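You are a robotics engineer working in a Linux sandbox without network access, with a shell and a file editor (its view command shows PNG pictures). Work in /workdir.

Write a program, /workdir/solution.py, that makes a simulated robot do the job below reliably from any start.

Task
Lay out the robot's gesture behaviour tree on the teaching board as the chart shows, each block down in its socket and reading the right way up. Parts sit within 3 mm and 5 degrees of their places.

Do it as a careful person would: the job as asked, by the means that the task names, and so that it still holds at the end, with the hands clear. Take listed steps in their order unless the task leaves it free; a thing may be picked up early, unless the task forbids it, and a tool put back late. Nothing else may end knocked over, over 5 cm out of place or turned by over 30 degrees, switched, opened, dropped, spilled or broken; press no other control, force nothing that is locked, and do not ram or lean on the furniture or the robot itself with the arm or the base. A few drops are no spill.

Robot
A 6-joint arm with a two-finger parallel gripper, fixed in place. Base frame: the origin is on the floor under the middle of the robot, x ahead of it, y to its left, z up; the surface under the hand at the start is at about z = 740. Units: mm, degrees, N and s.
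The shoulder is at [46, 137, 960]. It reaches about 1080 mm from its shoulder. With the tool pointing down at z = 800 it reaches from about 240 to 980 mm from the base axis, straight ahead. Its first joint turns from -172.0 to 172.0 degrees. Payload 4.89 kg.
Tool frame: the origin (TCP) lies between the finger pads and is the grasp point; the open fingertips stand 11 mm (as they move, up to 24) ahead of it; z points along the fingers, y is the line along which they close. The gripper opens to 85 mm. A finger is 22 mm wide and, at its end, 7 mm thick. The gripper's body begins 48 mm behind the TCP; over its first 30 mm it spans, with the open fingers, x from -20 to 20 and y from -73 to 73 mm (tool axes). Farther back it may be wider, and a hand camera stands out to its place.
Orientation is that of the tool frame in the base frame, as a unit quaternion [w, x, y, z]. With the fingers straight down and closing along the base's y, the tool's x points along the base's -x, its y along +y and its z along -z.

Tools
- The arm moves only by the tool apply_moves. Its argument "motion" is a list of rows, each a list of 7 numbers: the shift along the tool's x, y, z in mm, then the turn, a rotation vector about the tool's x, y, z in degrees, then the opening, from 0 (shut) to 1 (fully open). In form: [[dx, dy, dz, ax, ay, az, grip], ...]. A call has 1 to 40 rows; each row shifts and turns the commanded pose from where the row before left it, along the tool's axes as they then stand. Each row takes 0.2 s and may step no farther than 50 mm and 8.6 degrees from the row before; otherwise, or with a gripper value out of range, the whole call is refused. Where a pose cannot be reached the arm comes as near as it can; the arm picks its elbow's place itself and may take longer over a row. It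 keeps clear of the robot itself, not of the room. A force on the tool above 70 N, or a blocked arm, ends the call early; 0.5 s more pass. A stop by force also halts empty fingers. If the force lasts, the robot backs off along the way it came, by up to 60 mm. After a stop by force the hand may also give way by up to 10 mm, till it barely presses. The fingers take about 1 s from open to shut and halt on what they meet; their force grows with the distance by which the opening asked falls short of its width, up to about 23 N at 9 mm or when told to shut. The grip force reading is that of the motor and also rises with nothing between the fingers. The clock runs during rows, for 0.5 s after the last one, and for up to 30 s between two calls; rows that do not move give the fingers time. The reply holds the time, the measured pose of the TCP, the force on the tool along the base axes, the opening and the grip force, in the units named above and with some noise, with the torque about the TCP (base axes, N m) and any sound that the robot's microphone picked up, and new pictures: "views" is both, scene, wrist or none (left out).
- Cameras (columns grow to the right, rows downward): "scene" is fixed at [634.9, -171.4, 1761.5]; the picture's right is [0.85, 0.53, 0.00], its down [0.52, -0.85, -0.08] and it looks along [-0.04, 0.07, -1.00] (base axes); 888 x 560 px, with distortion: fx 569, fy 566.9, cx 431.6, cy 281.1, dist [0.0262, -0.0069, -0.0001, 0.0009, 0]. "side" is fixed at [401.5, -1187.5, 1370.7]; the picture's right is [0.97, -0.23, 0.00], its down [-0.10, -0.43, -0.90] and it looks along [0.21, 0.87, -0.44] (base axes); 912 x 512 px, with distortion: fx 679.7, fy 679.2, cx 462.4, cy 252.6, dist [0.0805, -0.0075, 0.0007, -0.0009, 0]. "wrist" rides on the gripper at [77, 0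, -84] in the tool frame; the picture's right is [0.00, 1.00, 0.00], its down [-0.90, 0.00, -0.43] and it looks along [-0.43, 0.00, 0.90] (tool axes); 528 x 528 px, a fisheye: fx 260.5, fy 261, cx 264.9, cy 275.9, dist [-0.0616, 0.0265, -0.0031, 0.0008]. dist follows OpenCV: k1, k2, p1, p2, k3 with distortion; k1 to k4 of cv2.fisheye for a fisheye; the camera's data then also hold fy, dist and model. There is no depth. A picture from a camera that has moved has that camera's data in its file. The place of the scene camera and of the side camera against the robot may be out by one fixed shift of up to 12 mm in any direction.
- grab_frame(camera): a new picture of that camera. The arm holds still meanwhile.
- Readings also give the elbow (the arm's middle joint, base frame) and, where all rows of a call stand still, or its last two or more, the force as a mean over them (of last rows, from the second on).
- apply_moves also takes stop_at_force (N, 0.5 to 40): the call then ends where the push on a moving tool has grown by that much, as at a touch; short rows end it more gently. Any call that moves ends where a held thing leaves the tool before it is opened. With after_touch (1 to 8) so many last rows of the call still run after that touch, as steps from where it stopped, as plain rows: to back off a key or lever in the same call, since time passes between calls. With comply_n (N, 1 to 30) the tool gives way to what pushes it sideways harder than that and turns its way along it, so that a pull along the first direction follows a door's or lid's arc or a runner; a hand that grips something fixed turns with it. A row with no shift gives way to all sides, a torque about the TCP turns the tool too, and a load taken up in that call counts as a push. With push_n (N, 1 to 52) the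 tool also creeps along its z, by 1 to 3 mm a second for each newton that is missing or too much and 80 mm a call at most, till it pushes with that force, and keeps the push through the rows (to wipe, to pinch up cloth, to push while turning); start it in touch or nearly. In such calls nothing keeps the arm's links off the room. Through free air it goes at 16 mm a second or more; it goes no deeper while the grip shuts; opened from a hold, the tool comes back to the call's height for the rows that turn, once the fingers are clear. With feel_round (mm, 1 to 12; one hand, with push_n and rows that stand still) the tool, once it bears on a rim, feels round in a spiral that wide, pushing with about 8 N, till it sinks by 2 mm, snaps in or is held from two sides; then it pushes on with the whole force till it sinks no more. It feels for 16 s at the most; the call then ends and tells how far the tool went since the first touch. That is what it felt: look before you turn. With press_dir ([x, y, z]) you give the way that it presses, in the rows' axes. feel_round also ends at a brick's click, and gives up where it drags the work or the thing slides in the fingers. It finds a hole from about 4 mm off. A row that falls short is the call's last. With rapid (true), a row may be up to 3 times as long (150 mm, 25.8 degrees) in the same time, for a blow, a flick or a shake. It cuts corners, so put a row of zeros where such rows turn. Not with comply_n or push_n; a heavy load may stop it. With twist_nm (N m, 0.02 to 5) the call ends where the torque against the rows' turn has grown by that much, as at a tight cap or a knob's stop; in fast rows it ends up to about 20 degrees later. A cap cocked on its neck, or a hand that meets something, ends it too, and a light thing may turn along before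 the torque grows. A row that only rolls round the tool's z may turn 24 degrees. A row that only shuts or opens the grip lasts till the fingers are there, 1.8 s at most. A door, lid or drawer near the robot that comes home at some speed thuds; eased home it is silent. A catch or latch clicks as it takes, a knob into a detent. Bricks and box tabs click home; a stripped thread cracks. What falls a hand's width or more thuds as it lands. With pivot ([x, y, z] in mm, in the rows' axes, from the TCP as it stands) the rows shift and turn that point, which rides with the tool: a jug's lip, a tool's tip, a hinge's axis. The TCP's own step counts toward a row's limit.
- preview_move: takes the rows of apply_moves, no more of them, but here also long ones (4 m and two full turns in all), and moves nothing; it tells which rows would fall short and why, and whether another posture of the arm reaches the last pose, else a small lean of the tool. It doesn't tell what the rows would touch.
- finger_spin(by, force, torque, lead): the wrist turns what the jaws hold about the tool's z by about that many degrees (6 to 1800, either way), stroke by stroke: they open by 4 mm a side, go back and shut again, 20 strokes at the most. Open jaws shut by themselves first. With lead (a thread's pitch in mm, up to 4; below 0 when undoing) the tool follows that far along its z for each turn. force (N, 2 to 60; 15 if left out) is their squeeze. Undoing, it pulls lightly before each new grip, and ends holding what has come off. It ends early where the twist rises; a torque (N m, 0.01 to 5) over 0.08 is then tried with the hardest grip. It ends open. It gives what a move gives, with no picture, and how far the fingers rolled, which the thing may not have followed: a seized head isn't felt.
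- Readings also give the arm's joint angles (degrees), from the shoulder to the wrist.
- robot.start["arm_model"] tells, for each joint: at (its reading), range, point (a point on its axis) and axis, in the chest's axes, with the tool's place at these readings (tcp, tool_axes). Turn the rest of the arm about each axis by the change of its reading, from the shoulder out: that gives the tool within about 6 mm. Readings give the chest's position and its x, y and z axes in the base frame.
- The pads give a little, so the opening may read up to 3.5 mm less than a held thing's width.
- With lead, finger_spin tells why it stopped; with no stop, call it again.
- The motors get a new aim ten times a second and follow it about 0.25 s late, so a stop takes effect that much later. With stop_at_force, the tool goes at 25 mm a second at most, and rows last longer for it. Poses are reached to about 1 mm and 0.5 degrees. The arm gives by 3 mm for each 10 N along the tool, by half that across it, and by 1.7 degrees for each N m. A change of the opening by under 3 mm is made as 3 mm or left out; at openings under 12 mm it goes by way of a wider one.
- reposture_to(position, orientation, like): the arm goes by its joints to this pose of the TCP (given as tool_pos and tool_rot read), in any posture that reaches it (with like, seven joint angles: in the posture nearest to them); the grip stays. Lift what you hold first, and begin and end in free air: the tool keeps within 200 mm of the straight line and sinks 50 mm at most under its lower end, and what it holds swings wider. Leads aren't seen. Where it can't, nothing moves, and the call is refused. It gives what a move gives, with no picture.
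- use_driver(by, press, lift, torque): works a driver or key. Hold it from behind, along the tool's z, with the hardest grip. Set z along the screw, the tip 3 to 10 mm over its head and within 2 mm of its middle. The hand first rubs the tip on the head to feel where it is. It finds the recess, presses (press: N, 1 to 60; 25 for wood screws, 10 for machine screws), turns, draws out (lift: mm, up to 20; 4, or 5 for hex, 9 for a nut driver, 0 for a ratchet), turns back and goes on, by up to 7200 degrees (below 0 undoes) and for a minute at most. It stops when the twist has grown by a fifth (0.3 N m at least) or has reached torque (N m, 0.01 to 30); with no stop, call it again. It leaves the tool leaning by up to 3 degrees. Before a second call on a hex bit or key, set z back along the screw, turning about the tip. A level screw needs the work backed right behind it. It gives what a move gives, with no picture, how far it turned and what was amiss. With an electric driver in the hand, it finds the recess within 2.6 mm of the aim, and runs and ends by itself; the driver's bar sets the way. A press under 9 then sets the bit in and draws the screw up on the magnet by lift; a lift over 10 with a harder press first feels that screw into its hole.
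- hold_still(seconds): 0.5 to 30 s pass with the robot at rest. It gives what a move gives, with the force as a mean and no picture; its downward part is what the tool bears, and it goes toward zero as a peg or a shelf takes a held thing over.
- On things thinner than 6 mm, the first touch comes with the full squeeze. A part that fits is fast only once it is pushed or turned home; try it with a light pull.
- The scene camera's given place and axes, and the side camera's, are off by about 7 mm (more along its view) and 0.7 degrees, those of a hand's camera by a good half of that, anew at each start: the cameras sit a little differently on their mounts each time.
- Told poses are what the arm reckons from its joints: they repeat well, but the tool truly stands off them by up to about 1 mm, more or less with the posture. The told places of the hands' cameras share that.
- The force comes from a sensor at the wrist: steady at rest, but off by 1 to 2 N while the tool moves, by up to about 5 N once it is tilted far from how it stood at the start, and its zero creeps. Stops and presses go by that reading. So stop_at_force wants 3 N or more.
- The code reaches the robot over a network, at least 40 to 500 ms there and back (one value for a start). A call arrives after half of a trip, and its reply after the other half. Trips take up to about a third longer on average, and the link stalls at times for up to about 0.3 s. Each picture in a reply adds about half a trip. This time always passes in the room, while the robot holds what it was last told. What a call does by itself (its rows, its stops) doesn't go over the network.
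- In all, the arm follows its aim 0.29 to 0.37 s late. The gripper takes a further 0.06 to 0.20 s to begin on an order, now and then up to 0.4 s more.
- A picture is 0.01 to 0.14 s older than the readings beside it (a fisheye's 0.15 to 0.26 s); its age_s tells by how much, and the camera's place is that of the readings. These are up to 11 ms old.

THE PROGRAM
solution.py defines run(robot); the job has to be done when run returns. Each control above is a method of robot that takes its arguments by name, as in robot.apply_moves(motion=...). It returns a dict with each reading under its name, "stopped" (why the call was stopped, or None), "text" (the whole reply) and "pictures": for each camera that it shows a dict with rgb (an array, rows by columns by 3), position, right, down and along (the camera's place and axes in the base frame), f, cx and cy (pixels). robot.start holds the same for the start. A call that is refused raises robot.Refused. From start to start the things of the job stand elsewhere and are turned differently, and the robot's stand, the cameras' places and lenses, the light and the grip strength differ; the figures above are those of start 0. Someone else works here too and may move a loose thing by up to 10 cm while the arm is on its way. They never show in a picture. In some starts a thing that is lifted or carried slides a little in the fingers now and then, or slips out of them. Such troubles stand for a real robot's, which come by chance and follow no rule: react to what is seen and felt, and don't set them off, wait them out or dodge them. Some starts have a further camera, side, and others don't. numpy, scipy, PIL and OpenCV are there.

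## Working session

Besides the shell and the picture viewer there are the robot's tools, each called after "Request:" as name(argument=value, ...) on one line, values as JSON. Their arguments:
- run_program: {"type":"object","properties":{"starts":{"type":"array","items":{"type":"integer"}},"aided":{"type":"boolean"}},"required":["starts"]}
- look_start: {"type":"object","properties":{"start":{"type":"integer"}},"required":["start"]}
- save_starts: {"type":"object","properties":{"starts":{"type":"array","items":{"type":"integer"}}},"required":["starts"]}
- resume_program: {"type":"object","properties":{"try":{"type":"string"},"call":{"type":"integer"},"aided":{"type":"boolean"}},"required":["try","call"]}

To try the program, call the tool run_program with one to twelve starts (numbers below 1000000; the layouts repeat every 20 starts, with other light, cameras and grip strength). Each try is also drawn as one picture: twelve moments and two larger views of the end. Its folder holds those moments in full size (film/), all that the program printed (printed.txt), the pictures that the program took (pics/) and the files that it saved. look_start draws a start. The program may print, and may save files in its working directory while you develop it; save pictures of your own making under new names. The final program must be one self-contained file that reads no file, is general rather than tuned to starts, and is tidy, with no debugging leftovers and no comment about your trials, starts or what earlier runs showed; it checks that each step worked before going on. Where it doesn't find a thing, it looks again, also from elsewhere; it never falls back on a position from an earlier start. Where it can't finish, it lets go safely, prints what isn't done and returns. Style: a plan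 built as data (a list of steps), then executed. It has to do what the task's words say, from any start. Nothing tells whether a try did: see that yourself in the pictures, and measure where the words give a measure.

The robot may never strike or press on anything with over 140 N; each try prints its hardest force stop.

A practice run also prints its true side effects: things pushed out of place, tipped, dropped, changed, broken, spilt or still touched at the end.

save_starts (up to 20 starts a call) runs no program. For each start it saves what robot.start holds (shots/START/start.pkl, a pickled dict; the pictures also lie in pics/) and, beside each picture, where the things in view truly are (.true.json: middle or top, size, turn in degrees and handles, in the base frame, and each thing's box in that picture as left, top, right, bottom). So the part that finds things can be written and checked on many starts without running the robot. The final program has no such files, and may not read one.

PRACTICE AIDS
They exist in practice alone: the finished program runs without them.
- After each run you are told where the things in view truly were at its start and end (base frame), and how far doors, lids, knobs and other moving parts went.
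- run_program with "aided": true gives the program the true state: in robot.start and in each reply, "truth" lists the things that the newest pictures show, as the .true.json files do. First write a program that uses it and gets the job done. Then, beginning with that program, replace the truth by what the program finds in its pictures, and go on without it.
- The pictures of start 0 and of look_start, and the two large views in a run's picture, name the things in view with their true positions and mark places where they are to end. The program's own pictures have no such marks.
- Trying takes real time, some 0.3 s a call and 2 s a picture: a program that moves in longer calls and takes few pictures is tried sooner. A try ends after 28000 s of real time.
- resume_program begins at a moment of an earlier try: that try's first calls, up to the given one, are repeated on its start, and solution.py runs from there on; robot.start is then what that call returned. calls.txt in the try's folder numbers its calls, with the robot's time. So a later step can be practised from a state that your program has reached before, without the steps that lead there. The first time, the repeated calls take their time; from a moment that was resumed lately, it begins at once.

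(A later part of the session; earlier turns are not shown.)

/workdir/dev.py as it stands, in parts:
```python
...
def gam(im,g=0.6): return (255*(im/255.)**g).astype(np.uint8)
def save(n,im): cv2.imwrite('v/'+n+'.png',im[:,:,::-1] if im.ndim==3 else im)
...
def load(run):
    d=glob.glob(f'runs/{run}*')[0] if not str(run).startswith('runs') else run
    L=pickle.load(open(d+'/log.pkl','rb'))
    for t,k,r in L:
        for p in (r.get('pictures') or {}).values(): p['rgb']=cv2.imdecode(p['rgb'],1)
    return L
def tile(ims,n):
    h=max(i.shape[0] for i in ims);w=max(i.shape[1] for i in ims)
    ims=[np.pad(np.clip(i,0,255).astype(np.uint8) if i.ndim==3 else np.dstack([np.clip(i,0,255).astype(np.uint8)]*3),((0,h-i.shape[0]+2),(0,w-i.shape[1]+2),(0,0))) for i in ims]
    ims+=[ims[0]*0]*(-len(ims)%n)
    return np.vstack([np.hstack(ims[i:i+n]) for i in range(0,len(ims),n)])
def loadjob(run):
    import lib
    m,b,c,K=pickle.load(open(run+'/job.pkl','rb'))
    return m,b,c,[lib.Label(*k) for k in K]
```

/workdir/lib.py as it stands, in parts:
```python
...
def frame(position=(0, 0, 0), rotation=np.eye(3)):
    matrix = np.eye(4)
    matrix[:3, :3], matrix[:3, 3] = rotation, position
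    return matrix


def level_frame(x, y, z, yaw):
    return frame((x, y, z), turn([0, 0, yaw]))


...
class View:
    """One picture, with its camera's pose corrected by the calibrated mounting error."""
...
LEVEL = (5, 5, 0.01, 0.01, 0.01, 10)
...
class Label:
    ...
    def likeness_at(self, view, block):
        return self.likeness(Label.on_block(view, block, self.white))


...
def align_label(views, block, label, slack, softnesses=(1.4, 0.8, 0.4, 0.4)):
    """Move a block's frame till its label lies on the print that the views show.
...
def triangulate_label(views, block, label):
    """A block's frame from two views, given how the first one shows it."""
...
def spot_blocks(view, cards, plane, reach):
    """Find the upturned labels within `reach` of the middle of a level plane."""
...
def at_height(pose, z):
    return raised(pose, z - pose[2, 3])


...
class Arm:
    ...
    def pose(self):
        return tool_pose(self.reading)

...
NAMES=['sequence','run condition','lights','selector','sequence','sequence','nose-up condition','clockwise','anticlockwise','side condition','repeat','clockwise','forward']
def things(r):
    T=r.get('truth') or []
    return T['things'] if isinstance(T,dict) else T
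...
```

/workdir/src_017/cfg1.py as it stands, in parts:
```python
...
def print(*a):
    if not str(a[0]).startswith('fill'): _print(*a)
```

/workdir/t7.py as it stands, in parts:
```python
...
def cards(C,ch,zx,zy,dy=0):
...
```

View /workdir/runs/030_start39/film.png

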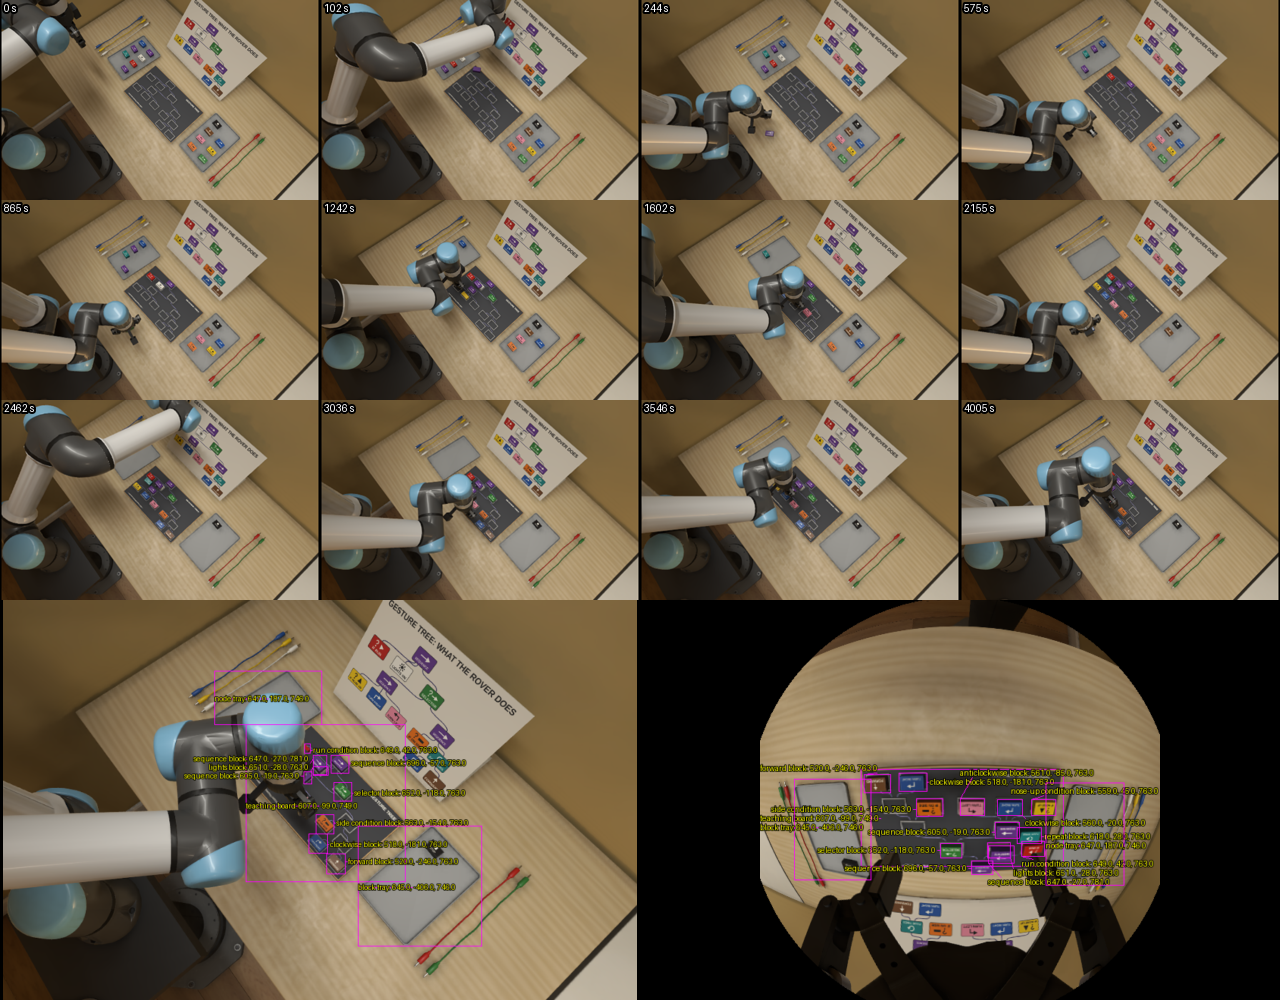

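```bash
cd /workdir; grep -v "| board\|| grip\|| down" runs/030_start39/txt.txt | grep -v "fill[0-9]* | TROUBLE" | cut -c1-200 | awk '$1>280' | head -150
```

```text
284 fill3/examine | err [-0.47  0.56 -0.21] yaw 0.76 tilt 0.0 0 3 [-0.11 -0.08  0.16]
286 fill4/examine | err [-0.18  0.21 -1.1 ] yaw -0.02 tilt 0.0 0 None 
293 fill4/insert4/aim4 | DROP [(array([-198.,  -13.,   -3.]), 24, -95.0)]
293 fill4/insert4/aim4 | TROUBLE dropped on purpose
293 fill4/insert4 | TROUBLE dropped on purpose
304 fill4/search/study | shape [-199.  -13.] z 16.21 up [-0.37 -0.03  0.93] ('sequence block', array([ 0.6,  1.1, -0.2]), 24)
316 fill4/search/study | shape [  -0. -215.] z 11.43 up [ 0.05 -0.05  1.  ] ('sequence block', array([0.2, 0.5, 2.1]), 0)
318 fill4/examine | err [ 0.9   0.42 -1.23] yaw -0.35 tilt 0.0 0 None 
330 fill4/examine | err [ 0.08 -0.22 -0.26] yaw -0.14 tilt 0.0 0 None 
341 fill4/examine | err [ 0.19  0.04 -0.25] yaw 0.21 tilt 0.0 0 4 [ 0.18 -0.69  0.12]
343 fill5/examine | err [-0.22 -0.46 -0.27] yaw 0.62 tilt 0.0 0 None 
350 fill5/insert5/aim5 | DROP [(array([-77.,  37.,  22.]), 0, -93.0)]
350 fill5/insert5/aim5 | TROUBLE dropped on purpose
350 fill5/insert5 | TROUBLE dropped on purpose
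358 fill5/examine | TROUBLE the two pictures of the block do not agree
363 fill5/search/study | noshape [-96.  43.]
365 fill5/examine | TROUBLE the two pictures of the block do not agree
370 fill5/search/study | noshape [-96.  43.]
372 fill5/examine | TROUBLE the two pictures of the block do not agree
377 fill5/search/study | noshape [-96.  43.]
379 fill5/examine | TROUBLE the two pictures of the block do not agree
384 fill5/search/study | noshape [-96.  43.]
386 fill5/examine | TROUBLE the two pictures of the block do not agree
391 fill5/search/study | noshape [-96.  43.]
393 fill5/examine | TROUBLE the two pictures of the block do not agree
398 fill5/search/study | noshape [-96.  43.]
400 fill5/examine | TROUBLE the two pictures of the block do not agree
403 fill6/examine | err [ 0.3   0.21 -0.4 ] yaw 0.47 tilt 0.0 0 None 
410 fill6/insert6/aim6 | DROP [(array([-80., -48.,   7.]), 90, -89.0)]
410 fill6/insert6/aim6 | TROUBLE dropped on purpose
410 fill6/insert6 | TROUBLE dropped on purpose
421 fill6/search/study | shape [-79. -45.] z 27.58 up [-0.07 -0.96 -0.26] ('nose-up condition block', array([ 2.7, -0.3,  1.2]), 90)
433 fill6/search/study | shape [  11. -228.] z 11.27 up [0.09 0.04 0.99] ('nose-up condition block', array([-0.8,  0.3,  1.9]), 0)
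435 fill6/examine | err [ 0.27 -0.19 -0.44] yaw 0.09 tilt 0.0 0 None 
447 fill6/examine | err [0.05 0.46 0.  ] yaw 0.75 tilt 0.0 0 6 [-0.1   0.12  0.38]
449 fill7/examine | err [-0.27  0.34 -0.19] yaw 0.39 tilt 0.0 0 None 
458 fill7/insert7/aim7 | DROP [(array([-293.,   78.,   -6.]), 180, 123.0)]
458 fill7/insert7/aim7 | TROUBLE dropped on purpose
458 fill7/insert7 | TROUBLE dropped on purpose
469 fill7/search/study | shape [-294.   78.] z 13.25 up [ 0.19 -0.02  0.98] ('clockwise block', array([-0.4,  1.3, -0.1]), 180)
481 fill7/search/study | shape [  21. -238.] z 10.07 up [0.02 0.05 1.  ] ('clockwise block', array([-0. ,  0.7,  0.7]), 180)
493 fill7/search/study | shape [   6. -223.] z 14.35 up [-0.07 -1.    0.04] ('clockwise block', array([-0.2,  0.5,  2. ]), 90)
505 fill7/search/study | shape [  11. -227.] z 10.67 up [0.03 0.01 1.  ] ('clockwise block', array([-0.2, -0.2,  1.3]), 0)
507 fill7/examine | err [-0.22  0.07  0.33] yaw 0.29 tilt 0.0 0 None 
518 fill7/examine | err [ 0.31 -0.    0.1 ] yaw 0.24 tilt 0.0 0 7 [ 0.37 -0.49  0.47]
520 fill8/examine | err [0.08 0.14 0.08] yaw 0.47 tilt 0.0 0 None 
527 fill8/insert8/aim8 | DROP [(array([ 59., -26.,   8.]), 21, -89.0)]
527 fill8/insert8/aim8 | TROUBLE dropped on purpose
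527 fill8/insert8 | TROUBLE dropped on purpose
535 fill8/examine | err [ 0.25  0.15 -0.37] yaw 0.45 tilt 22.75 21 None 
547 fill8/examine | err [ 0.    0.16 -0.91] yaw 0.64 tilt 0.0 0 None 
558 fill8/examine | err [0.12 0.63 0.17] yaw 0.14 tilt 0.0 0 8 [-0.38 -0.28  0.55]
560 fill9/examine | err [ 0.51  0.32 -0.52] yaw 0.8 tilt 0.0 0 None 
567 fill9/insert9/aim9 | DROP [(array([167., -43.,   4.]), 0, -145.0)]
567 fill9/insert9/aim9 | TROUBLE dropped on purpose
567 fill9/insert9 | TROUBLE dropped on purpose
575 fill9/examine | err [ 0.4 -0.3 -0.3] yaw 0.25 tilt 0.0 0 None 
586 fill9/examine | err [-0.    0.45 -0.19] yaw 0.87 tilt 0.0 0 9 [-0.06 -0.32  0.19]
588 fill10/examine | err [ 0.16  0.19 -0.52] yaw 0.21 tilt 0.0 0 None 
595 fill10/insert10/aim10 | DROP [(array([-127.,   17.,    6.]), 13, -85.0)]
595 fill10/insert10/aim10 | TROUBLE dropped on purpose
595 fill10/insert10 | TROUBLE dropped on purpose
604 fill10/examine | err [0.36 0.89 0.5 ] yaw 0.19 tilt 13.53 13 None 
606 fill10/pick | TROUBLE a finger met something on the way down
609 fill10/examine | err [ 0.5   0.98 -0.05] yaw 0.27 tilt 12.99 13 None 
611 fill10/pick | TROUBLE a finger met something on the way down
614 fill10/examine | err [0.35 0.82 0.43] yaw 0.35 tilt 13.09 13 None 
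616 fill10/pick | TROUBLE a finger met something on the way down
620 fill10/examine | err [-0.15  1.14 -0.43] yaw 0.49 tilt 12.77 13 None 
622 fill10/pick | TROUBLE a finger met something on the way down
625 fill10/examine | err [0.21 1.02 0.35] yaw 0.59 tilt 12.72 13 None 
627 fill10/pick | TROUBLE a finger met something on the way down
631 fill10/examine | err [0.25 0.85 0.55] yaw 0.25 tilt 13.77 13 None 
633 fill10/pick | TROUBLE a finger met something on the way down
636 fill10/examine | err [ 0.47  1.03 -0.05] yaw 0.43 tilt 12.94 13 None 
638 fill10/pick | TROUBLE a finger met something on the way down
641 fill11/examine | err [ 0.41  0.12 -0.38] yaw 0.66 tilt 0.0 0 None 
650 fill11/insert11/aim11 | DROP [(array([248.,  10.,  -3.]), 90, -96.0)]
650 fill11/insert11/aim11 | TROUBLE dropped on purpose
650 fill11/insert11 | TROUBLE dropped on purpose
656 fill11/search/study | shape [248.  10.] z 16.18 up [-0.04 -1.    0.02] ('clockwise block', array([-0.4,  0.4, -0.2]), 90)
668 fill11/search/study | shape [  10. -224.] z 10.47 up [0.07 0.   1.  ] ('clockwise block', array([-0.6,  0.8,  1.1]), 180)
680 fill11/search/study | shape [  23. -241.] z 10.2 up [ 0.01 -0.05  1.  ] ('clockwise block', array([-0.1,  1.2,  0.8]), 180)
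692 fill11/search/study | shape [   6. -222.] z 13.59 up [-0.05 -1.    0.03] ('clockwise block', array([-0.4,  0.3,  1.2]), 90)
704 fill11/search/study | shape [  11. -227.] z 10.78 up [ 0.03 -0.01 -1.  ] ('clockwise block', array([-0.2,  1.1,  1.4]), 0)
706 fill11/examine | err [-0.38  0.97  0.31] yaw 0.42 tilt 0.0 0 None 
718 fill11/examine | err [-0.02  0.24 -0.1 ] yaw -0.26 tilt 0.0 0 None 
730 fill11/examine | err [ 0.36 -0.07  0.08] yaw 0.67 tilt 0.0 0 11 [-0.46  0.03  0.46]
732 fill12/examine | err [0.16 0.71 0.35] yaw 0.24 tilt 0.0 0 None 
739 fill12/insert12/aim12 | DROP [(array([229.,  26.,  -1.]), 13, -68.0)]
739 fill12/insert12/aim12 | TROUBLE dropped on purpose
739 fill12/insert12 | TROUBLE dropped on purpose
747 fill12/examine | err [-0.49  0.04 -0.43] yaw -0.47 tilt 11.74 13 None 
759 fill12/examine | err [-0.44  0.17  0.91] yaw 0.7 tilt 0.0 0 None 
772 fill12/examine | err [ 0.04  0.03 -0.18] yaw 0.73 tilt 0.0 0 12 [-0.41  0.3   0.19]
779 fill2/examine | TROUBLE the block is no longer where it was
784 fill2/search/study | noshape [-52.  45.]
789 fill2/search/study | noshape [-200.  -51.]
793 fill2/search/study | noshape [-56. 117.]
797 fill2/search/study | noshape [-84. 117.]
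801 fill2/search/study | noshape [-200.  101.]
805 fill2/search/study | noshape [-192.   87.]
809 fill2/search/study | noshape [-192.   27.]
813 fill2/search/study | noshape [-198.  -27.]
817 fill2/search/study | noshape [-212.  165.]
822 fill2/search/study | noshape [-182.  -51.]
826 fill2/search/study | noshape [-182.  -61.]
831 fill2/search/study | noshape [ 90. -85.]
835 fill2/search/study | noshape [-52.  47.]
840 fill2/search/study | noshape [ 66. 221.]
844 fill2/search/study | noshape [-30. 115.]
848 fill2/search/study | noshape [  0. 223.]
852 fill2/search/study | noshape [-64. 221.]
856 fill2/search/study | noshape [84. 95.]
866 fill2/search/study | noshape [-228.  -38.]
870 fill2/search/study | noshape [-126.   26.]
874 fill2/search/study | noshape [-104. -118.]
878 fill2/search/study | noshape [-188.  -88.]
884 fill2/search/study | noshape [ -22. -126.]
888 fill2/search/study | shape [ -69. -109.] z 21.42 up [ 0.32 -0.78  0.53] ('clockwise block', array([-62.9, -13.8,  -2. ]), 0)
891 fill2/turn_over/pick | TROUBLE the fingers shut to 0 mm, not 40
891 fill2/turn_over | TROUBLE the fingers shut to 0 mm, not 40
897 fill2/search/study | noshape [ -67. -121.]
902 fill2/search/study | noshape [-201.  -71.]
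906 fill2/search/study | noshape [-197.  -29.]
910 fill2/search/study | noshape [-157. -119.]
914 fill2/search/study | noshape [ -49. -119.]
918 fill2/search/study | noshape [ -71. -121.]
922 fill2/search/study | noshape [ -75. -185.]
926 fill2/search/study | noshape [ -37. -197.]
931 fill2/search/study | shape [ -71. -109.] z 23.49 up [0.58 0.8  0.19] ('clockwise block', array([-62.8, -11.9,   0.1]), 0)
934 fill2/turn_over/pick | TROUBLE the fingers shut to 0 mm, not 18
934 fill2/turn_over | TROUBLE the fingers shut to 0 mm, not 18
940 fill2/search/study | shape [ -77. -110.] z 21.74 up [ 0.47  0.85 -0.24] ('clockwise block', array([-63.8,  -5.7,  -1.6]), 0)
943 fill2/turn_over/pick | TROUBLE the fingers shut to 0 mm, not 18
943 fill2/turn_over | TROUBLE the fingers shut to 0 mm, not 18
949 fill2/search/study | noshape [ -61. -119.]
954 fill2/search/study | noshape [-201.  -73.]
958 fill2/search/study | noshape [-201.  -29.]
962 fill2/search/study | noshape [-51.  45.]
966 fill2/search/study | noshape [ -51. -119.]
970 fill2/search/study | noshape [ -69. -119.]
974 fill2/search/study | noshape [-159. -117.]
983 fill2/search/study | noshape [-103. -119.]
987 fill2/search/study | noshape [-171. -119.]
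991 fill2/search/study | noshape [-265.  -73.]
996 fill2/search/study | noshape [  93. -117.]
1000 fill2/search/study | noshape [ -37. -117.]
1009 fill2/search/study | shape [ -69. -108.] z 20.91 up [-0.3   0.82  0.49] ('clockwise block', array([-62.1, -13.3,  -2.5]), 0)
1012 fill2/turn_over/pick | TROUBLE the fingers shut to 0 mm, not 40
```

```bash
cd /workdir; cat src/45_label.py src/20_geom.py; sed -n 38,70p dev.py
```

```text
# ---------------------------------------------------------------- labels

TOP_FACE = frame((0, 0, BLOCK_HALF[2]))
HALF_TURN_ABOUT_SYMBOL = level_frame(0, 6.5, 0, 180)
FINE = 2.0
SYMBOL, WORDS = np.s_[2:25, 2:-2], np.s_[25:-2, 2:-2]
ALIKE = 0.68

# How far a block's frame may be off along and about its own axes.
LEVEL = (5, 5, 0.01, 0.01, 0.01, 10)
LEVEL_ANY_HEIGHT = (5, 5, 5, 0.01, 0.01, 10)
ANY_WAY = (5, 5, 5, 10, 10, 10)
IN_FINGERS = (0.3, 0.1, 4, 0.7, 0.3, 0.3)


def print_of(rgb, scale, softness=0.4):
    """The pattern of ink in a flattened picture, freed of shadow, glare and colour."""
    shade = np.sqrt(grey(rgb))
    detail = blur(shade, softness * scale) - blur(shade, 2.2 * softness * scale)
    return detail / np.sqrt(blur(detail ** 2, 3 * scale) + 0.2 * np.mean(detail ** 2) + 1e-5)


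def tint_of(rgb):
    """Colour without brightness: the logarithms of the channels, less their mean."""
    logs = np.log(rgb + 8)
    return logs - logs.mean(-1, keepdims=True)


class Label:
    """An upright picture of a label, from the chart or from a block, and the tint of white."""

    def __init__(self, rgb, white):
        self.rgb, self.white = rgb, white
        self.print = print_of(rgb, FINE, 0.7)
        self.tint = np.median(tint_of(rgb), (0, 1)) - white

    @classmethod
    def on_block(cls, view, block, white):
        return cls(view.flatten(block @ TOP_FACE, LABEL_HALF, FINE), white)

    def colour_gap(self, tint):
        """How far tints lie from this one, allowing for glare, which makes a colour paler."""
        depth = np.clip(tint @ self.tint / (self.tint @ self.tint + 1e-6), 0.4, 1.2)
        return np.linalg.norm(tint - depth[..., None] * self.tint, axis=-1)

    def likeness(self, other):
        """Near 1 for the same print and colour, the same way up."""
        symbol, words = (np.corrcoef(self.print[part].ravel(), other.print[part].ravel())[0, 1]
                         for part in (SYMBOL, WORDS))
        off_colour = np.clip(self.colour_gap(other.tint) - 0.2, 0, 0.15)
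        return float(min(symbol, (symbol + words) / 2) - off_colour)

    def likeness_at(self, view, block):
        return self.likeness(Label.on_block(view, block, self.white))


def read_cards(views, chart):
    """The label that the chart shows for each socket; None where no view shows the card."""
    cards = []
    for socket in SOCKETS:
        card = chart @ frame(CHART_ZOOM * np.append(socket, 0)) @ np.diag([CARD_ZOOM, CARD_ZOOM, 1, 1])
        clear = [v for v in views if v.sees(carry(card, grid(BLOCK_HALF, 0.5))).all()]
        if not clear:
            cards.append(None)
            continue
        nearness = [np.linalg.norm(v.eye - card[:3, 3]) ** -6 for v in clear]
        rgb = np.average([v.flatten(card, LABEL_HALF, FINE) for v in clear], 0, nearness)
        paper = clear[0].flatten(card @ frame((0, BLOCK_HALF[1] + 3, 0)), (BLOCK_HALF[0], 1), 1)
        cards.append(Label(rgb.astype(np.float32), np.median(tint_of(paper), (0, 1))))
    return cards


def align_label(views, block, label, slack, softnesses=(1.4, 0.8, 0.4, 0.4)):
    """Move a block's frame till its label lies on the print that the views show.

    `slack` is how far the frame is likely to be off; clear evidence takes it farther.
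    """
    spots = grid(LABEL_HALF, FINE)
    weight = (np.clip(LABEL_HALF - np.abs(spots[..., :2]), 0, 1.5) / 1.5).prod(-1).ravel()
    motions = [np.broadcast_to(axis, spots.shape) for axis in np.eye(3)]
    motions += [np.cross(np.radians(axis), spots) for axis in np.eye(3)]
    first, step = block @ TOP_FACE, np.zeros(6)
    for softness in softnesses:
        wanted = print_of(label.rgb, FINE, softness)
        down, right = np.gradient(wanted, 1 / FINE)
        slopes = []
        for view in views:
            ray = spots - carry(inverse(first @ nudge(step)), view.eye)
            flows = [motion - ray * motion[..., 2:] / ray[..., 2:] for motion in motions]
            slopes.append(np.array([(right * f[..., 0] - down * f[..., 1]).ravel() for f in flows]))
        for _ in range(4):
            stiffness = 1 / (np.square(slack) + step ** 2 / 4)
            normal, pull = np.diag(stiffness), -stiffness * step
            for view, slope in zip(views, slopes):
                shown = print_of(view.flatten(first @ nudge(step), LABEL_HALF, FINE), FINE, softness)
                normal = normal + (slope * weight) @ slope.T
                pull = pull - slope @ (weight * (shown - wanted).ravel())
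            step = step + np.clip(np.linalg.solve(normal, pull), -4, 4)
    return first @ nudge(step) @ inverse(TOP_FACE)


def triangulate_label(views, block, label):
    """A block's frame from two views, given how the first one shows it."""
    ray = unit(views[0].eye - (block @ TOP_FACE)[:3, 3])
    block = max((frame(ray * rise) @ block for rise in range(-16, 27, 2)),
                key=lambda pose: label.likeness_at(views[1], pose))
    block = align_label(views, block, label, ANY_WAY)
    if tilt_of(block) > 6:
        return block
    level = level_frame(*(block @ TOP_FACE)[:3, 3], yaw_of(block)) @ inverse(TOP_FACE)
    return align_label(views, level, label, LEVEL_ANY_HEIGHT, (0.4, 0.4))


def follow_slide(view, grip, label):
    """A held block's frame, allowing for a slide in the fingers since its label was pictured."""
    block = max((view.tool @ frame((0, 0, slide)) @ grip for slide in range(-6, 11)),
                key=lambda pose: label.likeness_at(view, pose))
    return align_label([view], block, label, IN_FINGERS, (0.6, 0.4, 0.4))


@dataclass(eq=False)
class Block:
    """A block that has been seen: its card on the chart, its frame and the socket that it fills."""
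    card: Label
    pose: np.ndarray
    socket: int = None


def spot_blocks(view, cards, plane, reach):
    """Find the upturned labels within `reach` of the middle of a level plane."""
    spots = carry(plane, grid((reach, reach), 1))
    flat = view.flatten(plane, (reach, reach), 1)
    shade = np.sqrt(grey(flat))
    detail = blur(shade, 0.9) - blur(shade, 2.2)
    detail = detail / np.sqrt(blur(detail ** 2, 3) + 0.04 ** 2)
    stress = np.where(np.arange(21) < 12, 1, 0.4).astype(np.float32)[:, None]
    prints = [np.pad(stress * print_of(card.rgb, FINE, 1.0)[1::2, ::2], ((10, 10), (2, 2)))
              for card in cards]
    scores = np.zeros((len(cards), *detail.shape), np.float32)
    yaws = np.zeros(scores.shape)
    for yaw in range(0, 360, 10):
        spin = cv2.getRotationMatrix2D((20, 20), yaw, 1)
        patterns = [cv2.warpAffine(upright, spin, upright.shape) for upright in prints]
        energy = np.sqrt(cv2.filter2D(detail ** 2, -1, np.float32(patterns[0] != 0)) + 20)
        for pattern, best, best_yaw in zip(patterns, scores, yaws):
            score = cv2.filter2D(detail, -1, pattern / np.linalg.norm(pattern)) / energy
            best_yaw[score > best] = yaw
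            np.maximum(best, score, out=best)
    tints = tint_of(np.float32(cv2.medianBlur(np.uint8(np.minimum(flat, 255)), 17)))
    for card, score in zip(cards, scores):
        score -= np.maximum(0, card.colour_gap(tints - card.white) - 0.2)
    scores *= view.sees(spots)
    blocks = []
    while scores.max() > 0.48:
        kind, row, column = np.unravel_index(scores.argmax(), scores.shape)
        card, near = cards[kind], np.linalg.norm(spots - spots[row, column], axis=-1)
        face = level_frame(*spots[row, column], yaw_of(plane) + yaws[kind, row, column])
        poses = [align_label([view], guess @ inverse(TOP_FACE), card, LEVEL_ANY_HEIGHT, (1.4, 0.8))
                 for guess in (face, face @ HALF_TURN_ABOUT_SYMBOL)]
        pose = max(poses, key=lambda pose: card.likeness_at(view, pose))
        scores[kind, near < 8] = 0
        if card.likeness_at(view, pose) > ALIKE:
            blocks.append(Block(card, pose))
            scores[:, near < 20] = 0
    return blocks


# ---------------------------------------------------------------- geometry

def turn(vector):
    return Rotation.from_rotvec(vector, degrees=True).as_matrix()


def frame(position=(0, 0, 0), rotation=np.eye(3)):
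    matrix = np.eye(4)
    matrix[:3, :3], matrix[:3, 3] = rotation, position
    return matrix


def level_frame(x, y, z, yaw):
    return frame((x, y, z), turn([0, 0, yaw]))


def nudge(step):
    """The frame of a shift (first three numbers) and a rotation vector (last three)."""
    return frame(step[:3], turn(step[3:]))


def inverse(pose):
    return np.linalg.inv(pose)


def carry(pose, points):
    return np.asarray(points, float) @ pose[:3, :3].T + pose[:3, 3]


def yaw_of(pose):
    return math.degrees(math.atan2(pose[1, 0], pose[0, 0]))


def tilt_of(pose):
    return math.degrees(math.acos(np.clip(pose[2, 2], -1, 1)))


def wrapped(angle):
    return (angle + 180) % 360 - 180


def unit(vectors):
    return vectors / (np.linalg.norm(vectors, axis=-1, keepdims=True) + 1e-9)


def grid(half, scale):
    """Points on a frame's x-y plane, laid out like the pixels of an upright picture."""
    columns, rows = (2 * int(round(h * scale)) + 1 for h in half[:2])
    x, y = np.meshgrid(np.arange(columns) - columns // 2, rows // 2 - np.arange(rows))
    return np.dstack([x / scale, y / scale, np.zeros(x.shape)])


def box_between(pose, low, high):
    """A box, as (frame of its middle, half sizes), from two corners in a frame."""
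    low, high = np.array(low, float), np.array(high, float)
    return pose @ frame((low + high) / 2), np.abs(high - low) / 2


def hidden_by(boxes, eye, points):
    """Which points have one of the boxes between them and the eye."""
    hidden = np.zeros(points.shape[:-1], bool)
    for pose, half in boxes:
        to_box = inverse(pose)
        start = carry(to_box, eye)
        ray = carry(to_box, points) - start + 1e-9
        a, b = (-half - start) / ray, (half - start) / ray
        enter, leave = np.minimum(a, b).max(-1), np.maximum(a, b).min(-1)
        hidden |= (enter < leave) & (enter < 1) & (leave > 0)
    return hidden


def clearance(boxes, points):
    """How far each point lies outside the nearest of the boxes; below 0 within one."""
    return np.min([(np.abs(carry(inverse(pose), points)) - half).max(-1) for pose, half in boxes], 0)


# ---------------------------------------------------------------- pictures

def tool_pose(reading):
    w, x, y, z = reading["tool_rot"]
    return frame(reading["tool_pos"], Rotation.from_quat([x, y, z, w]).as_matrix())


class View:
    """One picture, with its camera's pose corrected by the calibrated mounting error."""

    def __init__(self, reading, camera="wrist", mount=np.zeros(6)):
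        self.lens = reading["pictures"][camera]
        self.rgb = np.asarray(self.lens["rgb"], np.float32)
        axes = np.array([self.lens[k] for k in ("right", "down", "along")], float).T
        self.told = frame(self.lens["position"], Rotation.from_matrix(axes).as_matrix())
        self.pose = self.told @ nudge(mount)
        self.tool = tool_pose(reading)
        self.hand = []
        if camera == "wrist":
            gap = reading["width"] / 2 - 1
            self.hand = [box_between(self.tool, (-14, side * gap, -60), (14, side * (gap + 22), 25))
                         for side in (-1, 1)]
            self.hand += [box_between(self.tool, (-22, side * (gap + 4), -60), (22, side * 90, -8))
                          for side in (-1, 1)]
            self.hand.append(box_between(self.tool, (-70, -90, -160), (24, 90, -44)))

    @property
    def eye(self):
        return self.pose[:3, 3]

    def project(self, points, pose=None):
        pose = self.pose if pose is None else pose
        x, y, z = np.moveaxis((points - pose[:3, 3]) @ pose[:3, :3], -1, 0)
        k = self.lens["dist"]
        if self.lens["model"] == "fisheye":
            radius = np.hypot(x, y) + 1e-9
            angle = np.arctan2(radius, z)
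            gain = angle * np.polyval([k[3], k[2], k[1], k[0], 1], angle ** 2) / radius
            u, v = x * gain, y * gain
        else:
            a, b = x / np.maximum(z, 1), y / np.maximum(z, 1)
            r2 = np.minimum(a * a + b * b, 2)
            gain = np.polyval([k[4], k[1], k[0], 1], r2)
            u = a * gain + 2 * k[2] * a * b + k[3] * (r2 + 2 * a * a)
            v = b * gain + 2 * k[3] * a * b + k[2] * (r2 + 2 * b * b)
        return np.stack([self.lens["f"] * u + self.lens["cx"],
                         self.lens["fy"] * v + self.lens["cy"]], -1)

    def sees(self, points, boxes=()):
        """Which points are in the picture and hidden neither by the hand nor by the boxes."""
        pixels = self.project(points)
        size = np.array(self.rgb.shape[1::-1])
        inside = ((pixels > 3) & (pixels < size - 4)).all(-1)
        if self.lens["model"] == "fisheye":
            centre = [self.lens["cx"], self.lens["cy"]]
            inside &= np.linalg.norm(pixels - centre, axis=-1) < 0.48 * size.min()
        return inside & ~hidden_by([*self.hand, *boxes], self.eye, points)

    def at_pixels(self, pixels, image=None):
        pixels = pixels.astype(np.float32)
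        return cv2.remap(self.rgb if image is None else image, pixels[..., 0], pixels[..., 1],
                         cv2.INTER_CUBIC, borderMode=cv2.BORDER_REPLICATE)

    def flatten(self, pose, half, scale):
        """The picture as it lies on a frame's x-y plane, at `scale` pixels a mm."""
        return np.maximum(self.at_pixels(self.project(carry(pose, grid(half, scale)))), 0)


def grey(rgb):
    return rgb.mean(-1)


def blur(image, sigma):
    return cv2.GaussianBlur(image, (0, 0), sigma)


@dataclass
class Edges:
    """Edge points of a model (in its own frame) and where one view shows them."""
    view: View
    points: np.ndarray
    pixels: np.ndarray
    normals: np.ndarray
    sought: int

    def misfit(self, pose, camera=None):
        shown = self.view.project(carry(pose, self.points), camera)
        return ((shown - self.pixels) * self.normals).sum(-1)


def find_edges(view, pose, points, along, outward, reach, strength):
    """Search across model edges, `reach` pixels each way, for the strongest step.

    `strength` rates the colours just inside and just outside; under 1 is no edge.
    """
    if not len(points):
        return Edges(view, points, np.zeros((0, 2)), np.zeros((0, 2)), 0)
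    pixels = view.project(carry(pose, points))
    tangents = view.project(carry(pose, points + along)) - pixels
    normals = unit(tangents[:, ::-1] * [1, -1])
    outside = view.project(carry(pose, points + outward)) - pixels
    normals *= np.sign((normals * outside).sum(-1, keepdims=True))
    offsets = np.arange(-reach - 0.75, reach + 0.76, 0.25)
    lines = pixels[:, None] + offsets[:, None] * normals[:, None]
    profile = np.mean([view.at_pixels(lines + t * tangents[:, None]) for t in range(-2, 3)], 0)
    rating = strength(profile[:, :-4], profile[:, 4:])
    best = rating[:, 1:-1].argmax(1) + 1
    before, peak, after = (rating[np.arange(len(best)), best + i] for i in (-1, 0, 1))
    found = (peak > 1) & (peak >= before) & (peak >= after)
    shift = offsets[best + 2] + 0.125 * (before - after) / (before - 2 * peak + after - 1e-6)
    pixels = pixels + shift[:, None] * normals
    return Edges(view, points[found], pixels[found], normals[found], len(points))


def solve(misfit, count, scale=0.5):
    return least_squares(misfit, np.zeros(count), loss="cauchy", f_scale=scale, max_nfev=25).x


def share_fitting(edges, pose):
    """The share of the sought edge points that lie within a pixel of the model."""
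    close = sum((np.abs(e.misfit(pose)) < 1).sum() for e in edges)
    return close / max(1, sum(e.sought for e in edges))


    return np.vstack([np.hstack(ims[i:i+n]) for i in range(0,len(ims),n)])
def loadjob(run):
    import lib
    m,b,c,K=pickle.load(open(run+'/job.pkl','rb'))
    return m,b,c,[lib.Label(*k) for k in K]
```

```bash
cd /workdir; cat > t52.py <<'E'
from lib import *
from dev import *
import sys
for run,a in (('runs/030_start37',655),('runs/030_start37',662),('runs/030_start38',356),('runs/030_start38',363),('runs/030_start39',358),('runs/030_start39',365)):
    L=load(run); m,board,chart,cards=loadjob(run)
    idx={'37':11,'38':5,'39':5}[run[-2:]]; card=cards[idx]
    print(run,[(i,L[i][0],bool(L[i][2].get('pictures'))) for i in range(a-4,a+1)])
    vs=[View(L[i][2],mount=m) for i in (a-2,a-1)]
    T=max([t for t in things(L[a-1][2])+things(L[a-2][2]) if t['name']==NAMES[idx]+' block'],key=lambda t:t['centre'][2])
    true=level_frame(*T['centre'],T['yaw']); print(T['centre'],T['yaw'],T['tilt'],[v.tool[:3,3].round() for v in vs])
    print(' likeness at truth',[round(card.likeness_at(v,align_label([v],true,card,LEVEL)),2) for v in vs])
    for h in (21,35,50):
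        for b in spot_blocks(vs[0],[card],at_height(frame(T['centre']),740+h),60):
            p=triangulate_label(vs,b.pose,card)
            print('  h',h,(b.pose[:3,3]-true[:3,3]).round(1),'->',(p[:3,3]-true[:3,3]).round(1),[round(card.likeness_at(v,p),2) for v in vs])
    save('s%s_%d'%(run[-2:],a),tile([gam(np.uint8(v.rgb)) for v in vs],2))
E
python t52.py; python - <<'E'
import cv2,numpy as np
cv2.imwrite('/workdir/v/a.png',np.vstack([cv2.imread('/workdir/v/%s.png'%n) for n in ('s37_655','s38_356','s39_358')]))
E
```

```text
runs/030_start37 [(651, 'fill11/search/study', True), (652, 'fill11/search/study', True), (653, 'fill11/examine', True), (654, 'fill11/examine', True), (655, 'free_hand/release', False)]
[502.0, -106.0, 781.0] -92.0 0 [array([570., -62., 824.]), array([ 501., -104.,  824.])]
 likeness at truth [0.88, 0.5]
  h 35 [-0.8  2.2  3.4] -> [-0.5  0.6 -0.6] [0.88, 0.5]
  h 50 [-0.9  2.4  3.8] -> [-0.5  0.6 -0.6] [0.88, 0.5]
runs/030_start37 [(658, 'fill11/search/study', True), (659, 'fill11/search/study', True), (660, 'fill11/examine', True), (661, 'fill11/examine', True), (662, 'free_hand/release', False)]
[502.0, -106.0, 781.0] -92.0 0 [array([571., -63., 824.]), array([ 501., -103.,  823.])]
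 likeness at truth [0.88, 0.44]
  h 35 [-0.8  2.7  4. ] -> [-0.4  0.6 -0.7] [0.87, 0.45]
  h 50 [-0.8  2.9  4.5] -> [-0.4  0.6 -0.7] [0.87, 0.45]
runs/030_start38 [(352, 'fill5/search/study', True), (353, 'fill5/search/study', True), (354, 'fill5/examine', True), (355, 'fill5/examine', True), (356, 'free_hand/release', False)]
[579.0, -192.0, 781.0] -67.0 0 [array([ 625., -123.,  824.]), array([ 578., -190.,  824.])]
 likeness at truth [0.98, 0.4]
  h 35 [-0.4  1.1  0.3] -> [-0.2  0.9 -0.3] [0.98, 0.41]
  h 50 [-0.4  1.1  0.3] -> [-0.2  0.9 -0.3] [0.98, 0.41]
runs/030_start38 [(359, 'fill5/search/study', True), (360, 'fill5/search/study', True), (361, 'fill5/examine', True), (362, 'fill5/examine', True), (363, 'free_hand/release', False)]
[579.0, -192.0, 781.0] -67.0 0 [array([ 623., -123.,  824.]), array([ 579., -191.,  824.])]
 likeness at truth [0.98, 0.4]
  h 35 [-0.5  1.1 -0. ] -> [-0.5  1.   0.2] [0.97, 0.38]
  h 50 [-0.6  1.1  0. ] -> [-0.5  1.   0.2] [0.97, 0.38]
runs/030_start39 [(354, 'fill5/search/study', True), (355, 'fill5/search/study', True), (356, 'fill5/examine', True), (357, 'fill5/examine', True), (358, 'free_hand/release', False)]
[635.0, -34.0, 781.0] -93.0 0 [array([704.,   8., 825.]), array([635., -34., 824.])]
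 likeness at truth [0.97, 0.4]
  h 21 [-37.9   1.1 -17.9] -> [-37.9   1.  -18.1] [0.96, 0.96]
  h 35 [-37.9   1.1 -17.8] -> [-37.9   1.  -18.1] [0.96, 0.96]
  h 35 [ 52.9 -34.3 -16.9] -> [ 53.4 -34.9 -18. ] [0.96, 0.36]
  h 35 [-0.4  0.6  0.5] -> [-0.3  0.4 -0.1] [0.97, 0.41]
  h 50 [-0.4  0.6  0.6] -> [-0.3  0.4 -0.1] [0.97, 0.41]
  h 50 [ 52.8 -34.2 -16.8] -> [ 53.4 -34.9 -18. ] [0.96, 0.36]
  h 50 [-37.9   1.1 -17.7] -> [-37.9   1.  -18.1] [0.96, 0.96]
runs/030_start39 [(361, 'fill5/search/study', True), (362, 'fill5/search/study', True), (363, 'fill5/examine', True), (364, 'fill5/examine', True), (365, 'free_hand/release', False)]
[635.0, -34.0, 781.0] -93.0 0 [array([705.,   8., 824.]), array([635., -34., 824.])]
 likeness at truth [0.97, 0.42]
  h 21 [-37.9   1.2 -17.9] -> [-38.    1.1 -18.5] [0.95, 0.97]
  h 35 [ 52.9 -34.1 -16.9] -> [ 53.6 -34.8 -18.3] [0.96, 0.39]
  h 35 [-0.3  0.7  0.5] -> [-0.2  0.3 -0.7] [0.97, 0.43]
  h 35 [-37.9   1.2 -17.8] -> [-38.    1.1 -18.5] [0.95, 0.97]
  h 50 [-0.3  0.8  0.6] -> [-0.2  0.3 -0.7] [0.97, 0.43]
  h 50 [ 52.9 -34.1 -16.8] -> [ 53.6 -34.8 -18.3] [0.96, 0.39]
  h 50 [-37.8   1.2 -17.7] -> [-38.    1.1 -18.5] [0.95, 0.97]
```

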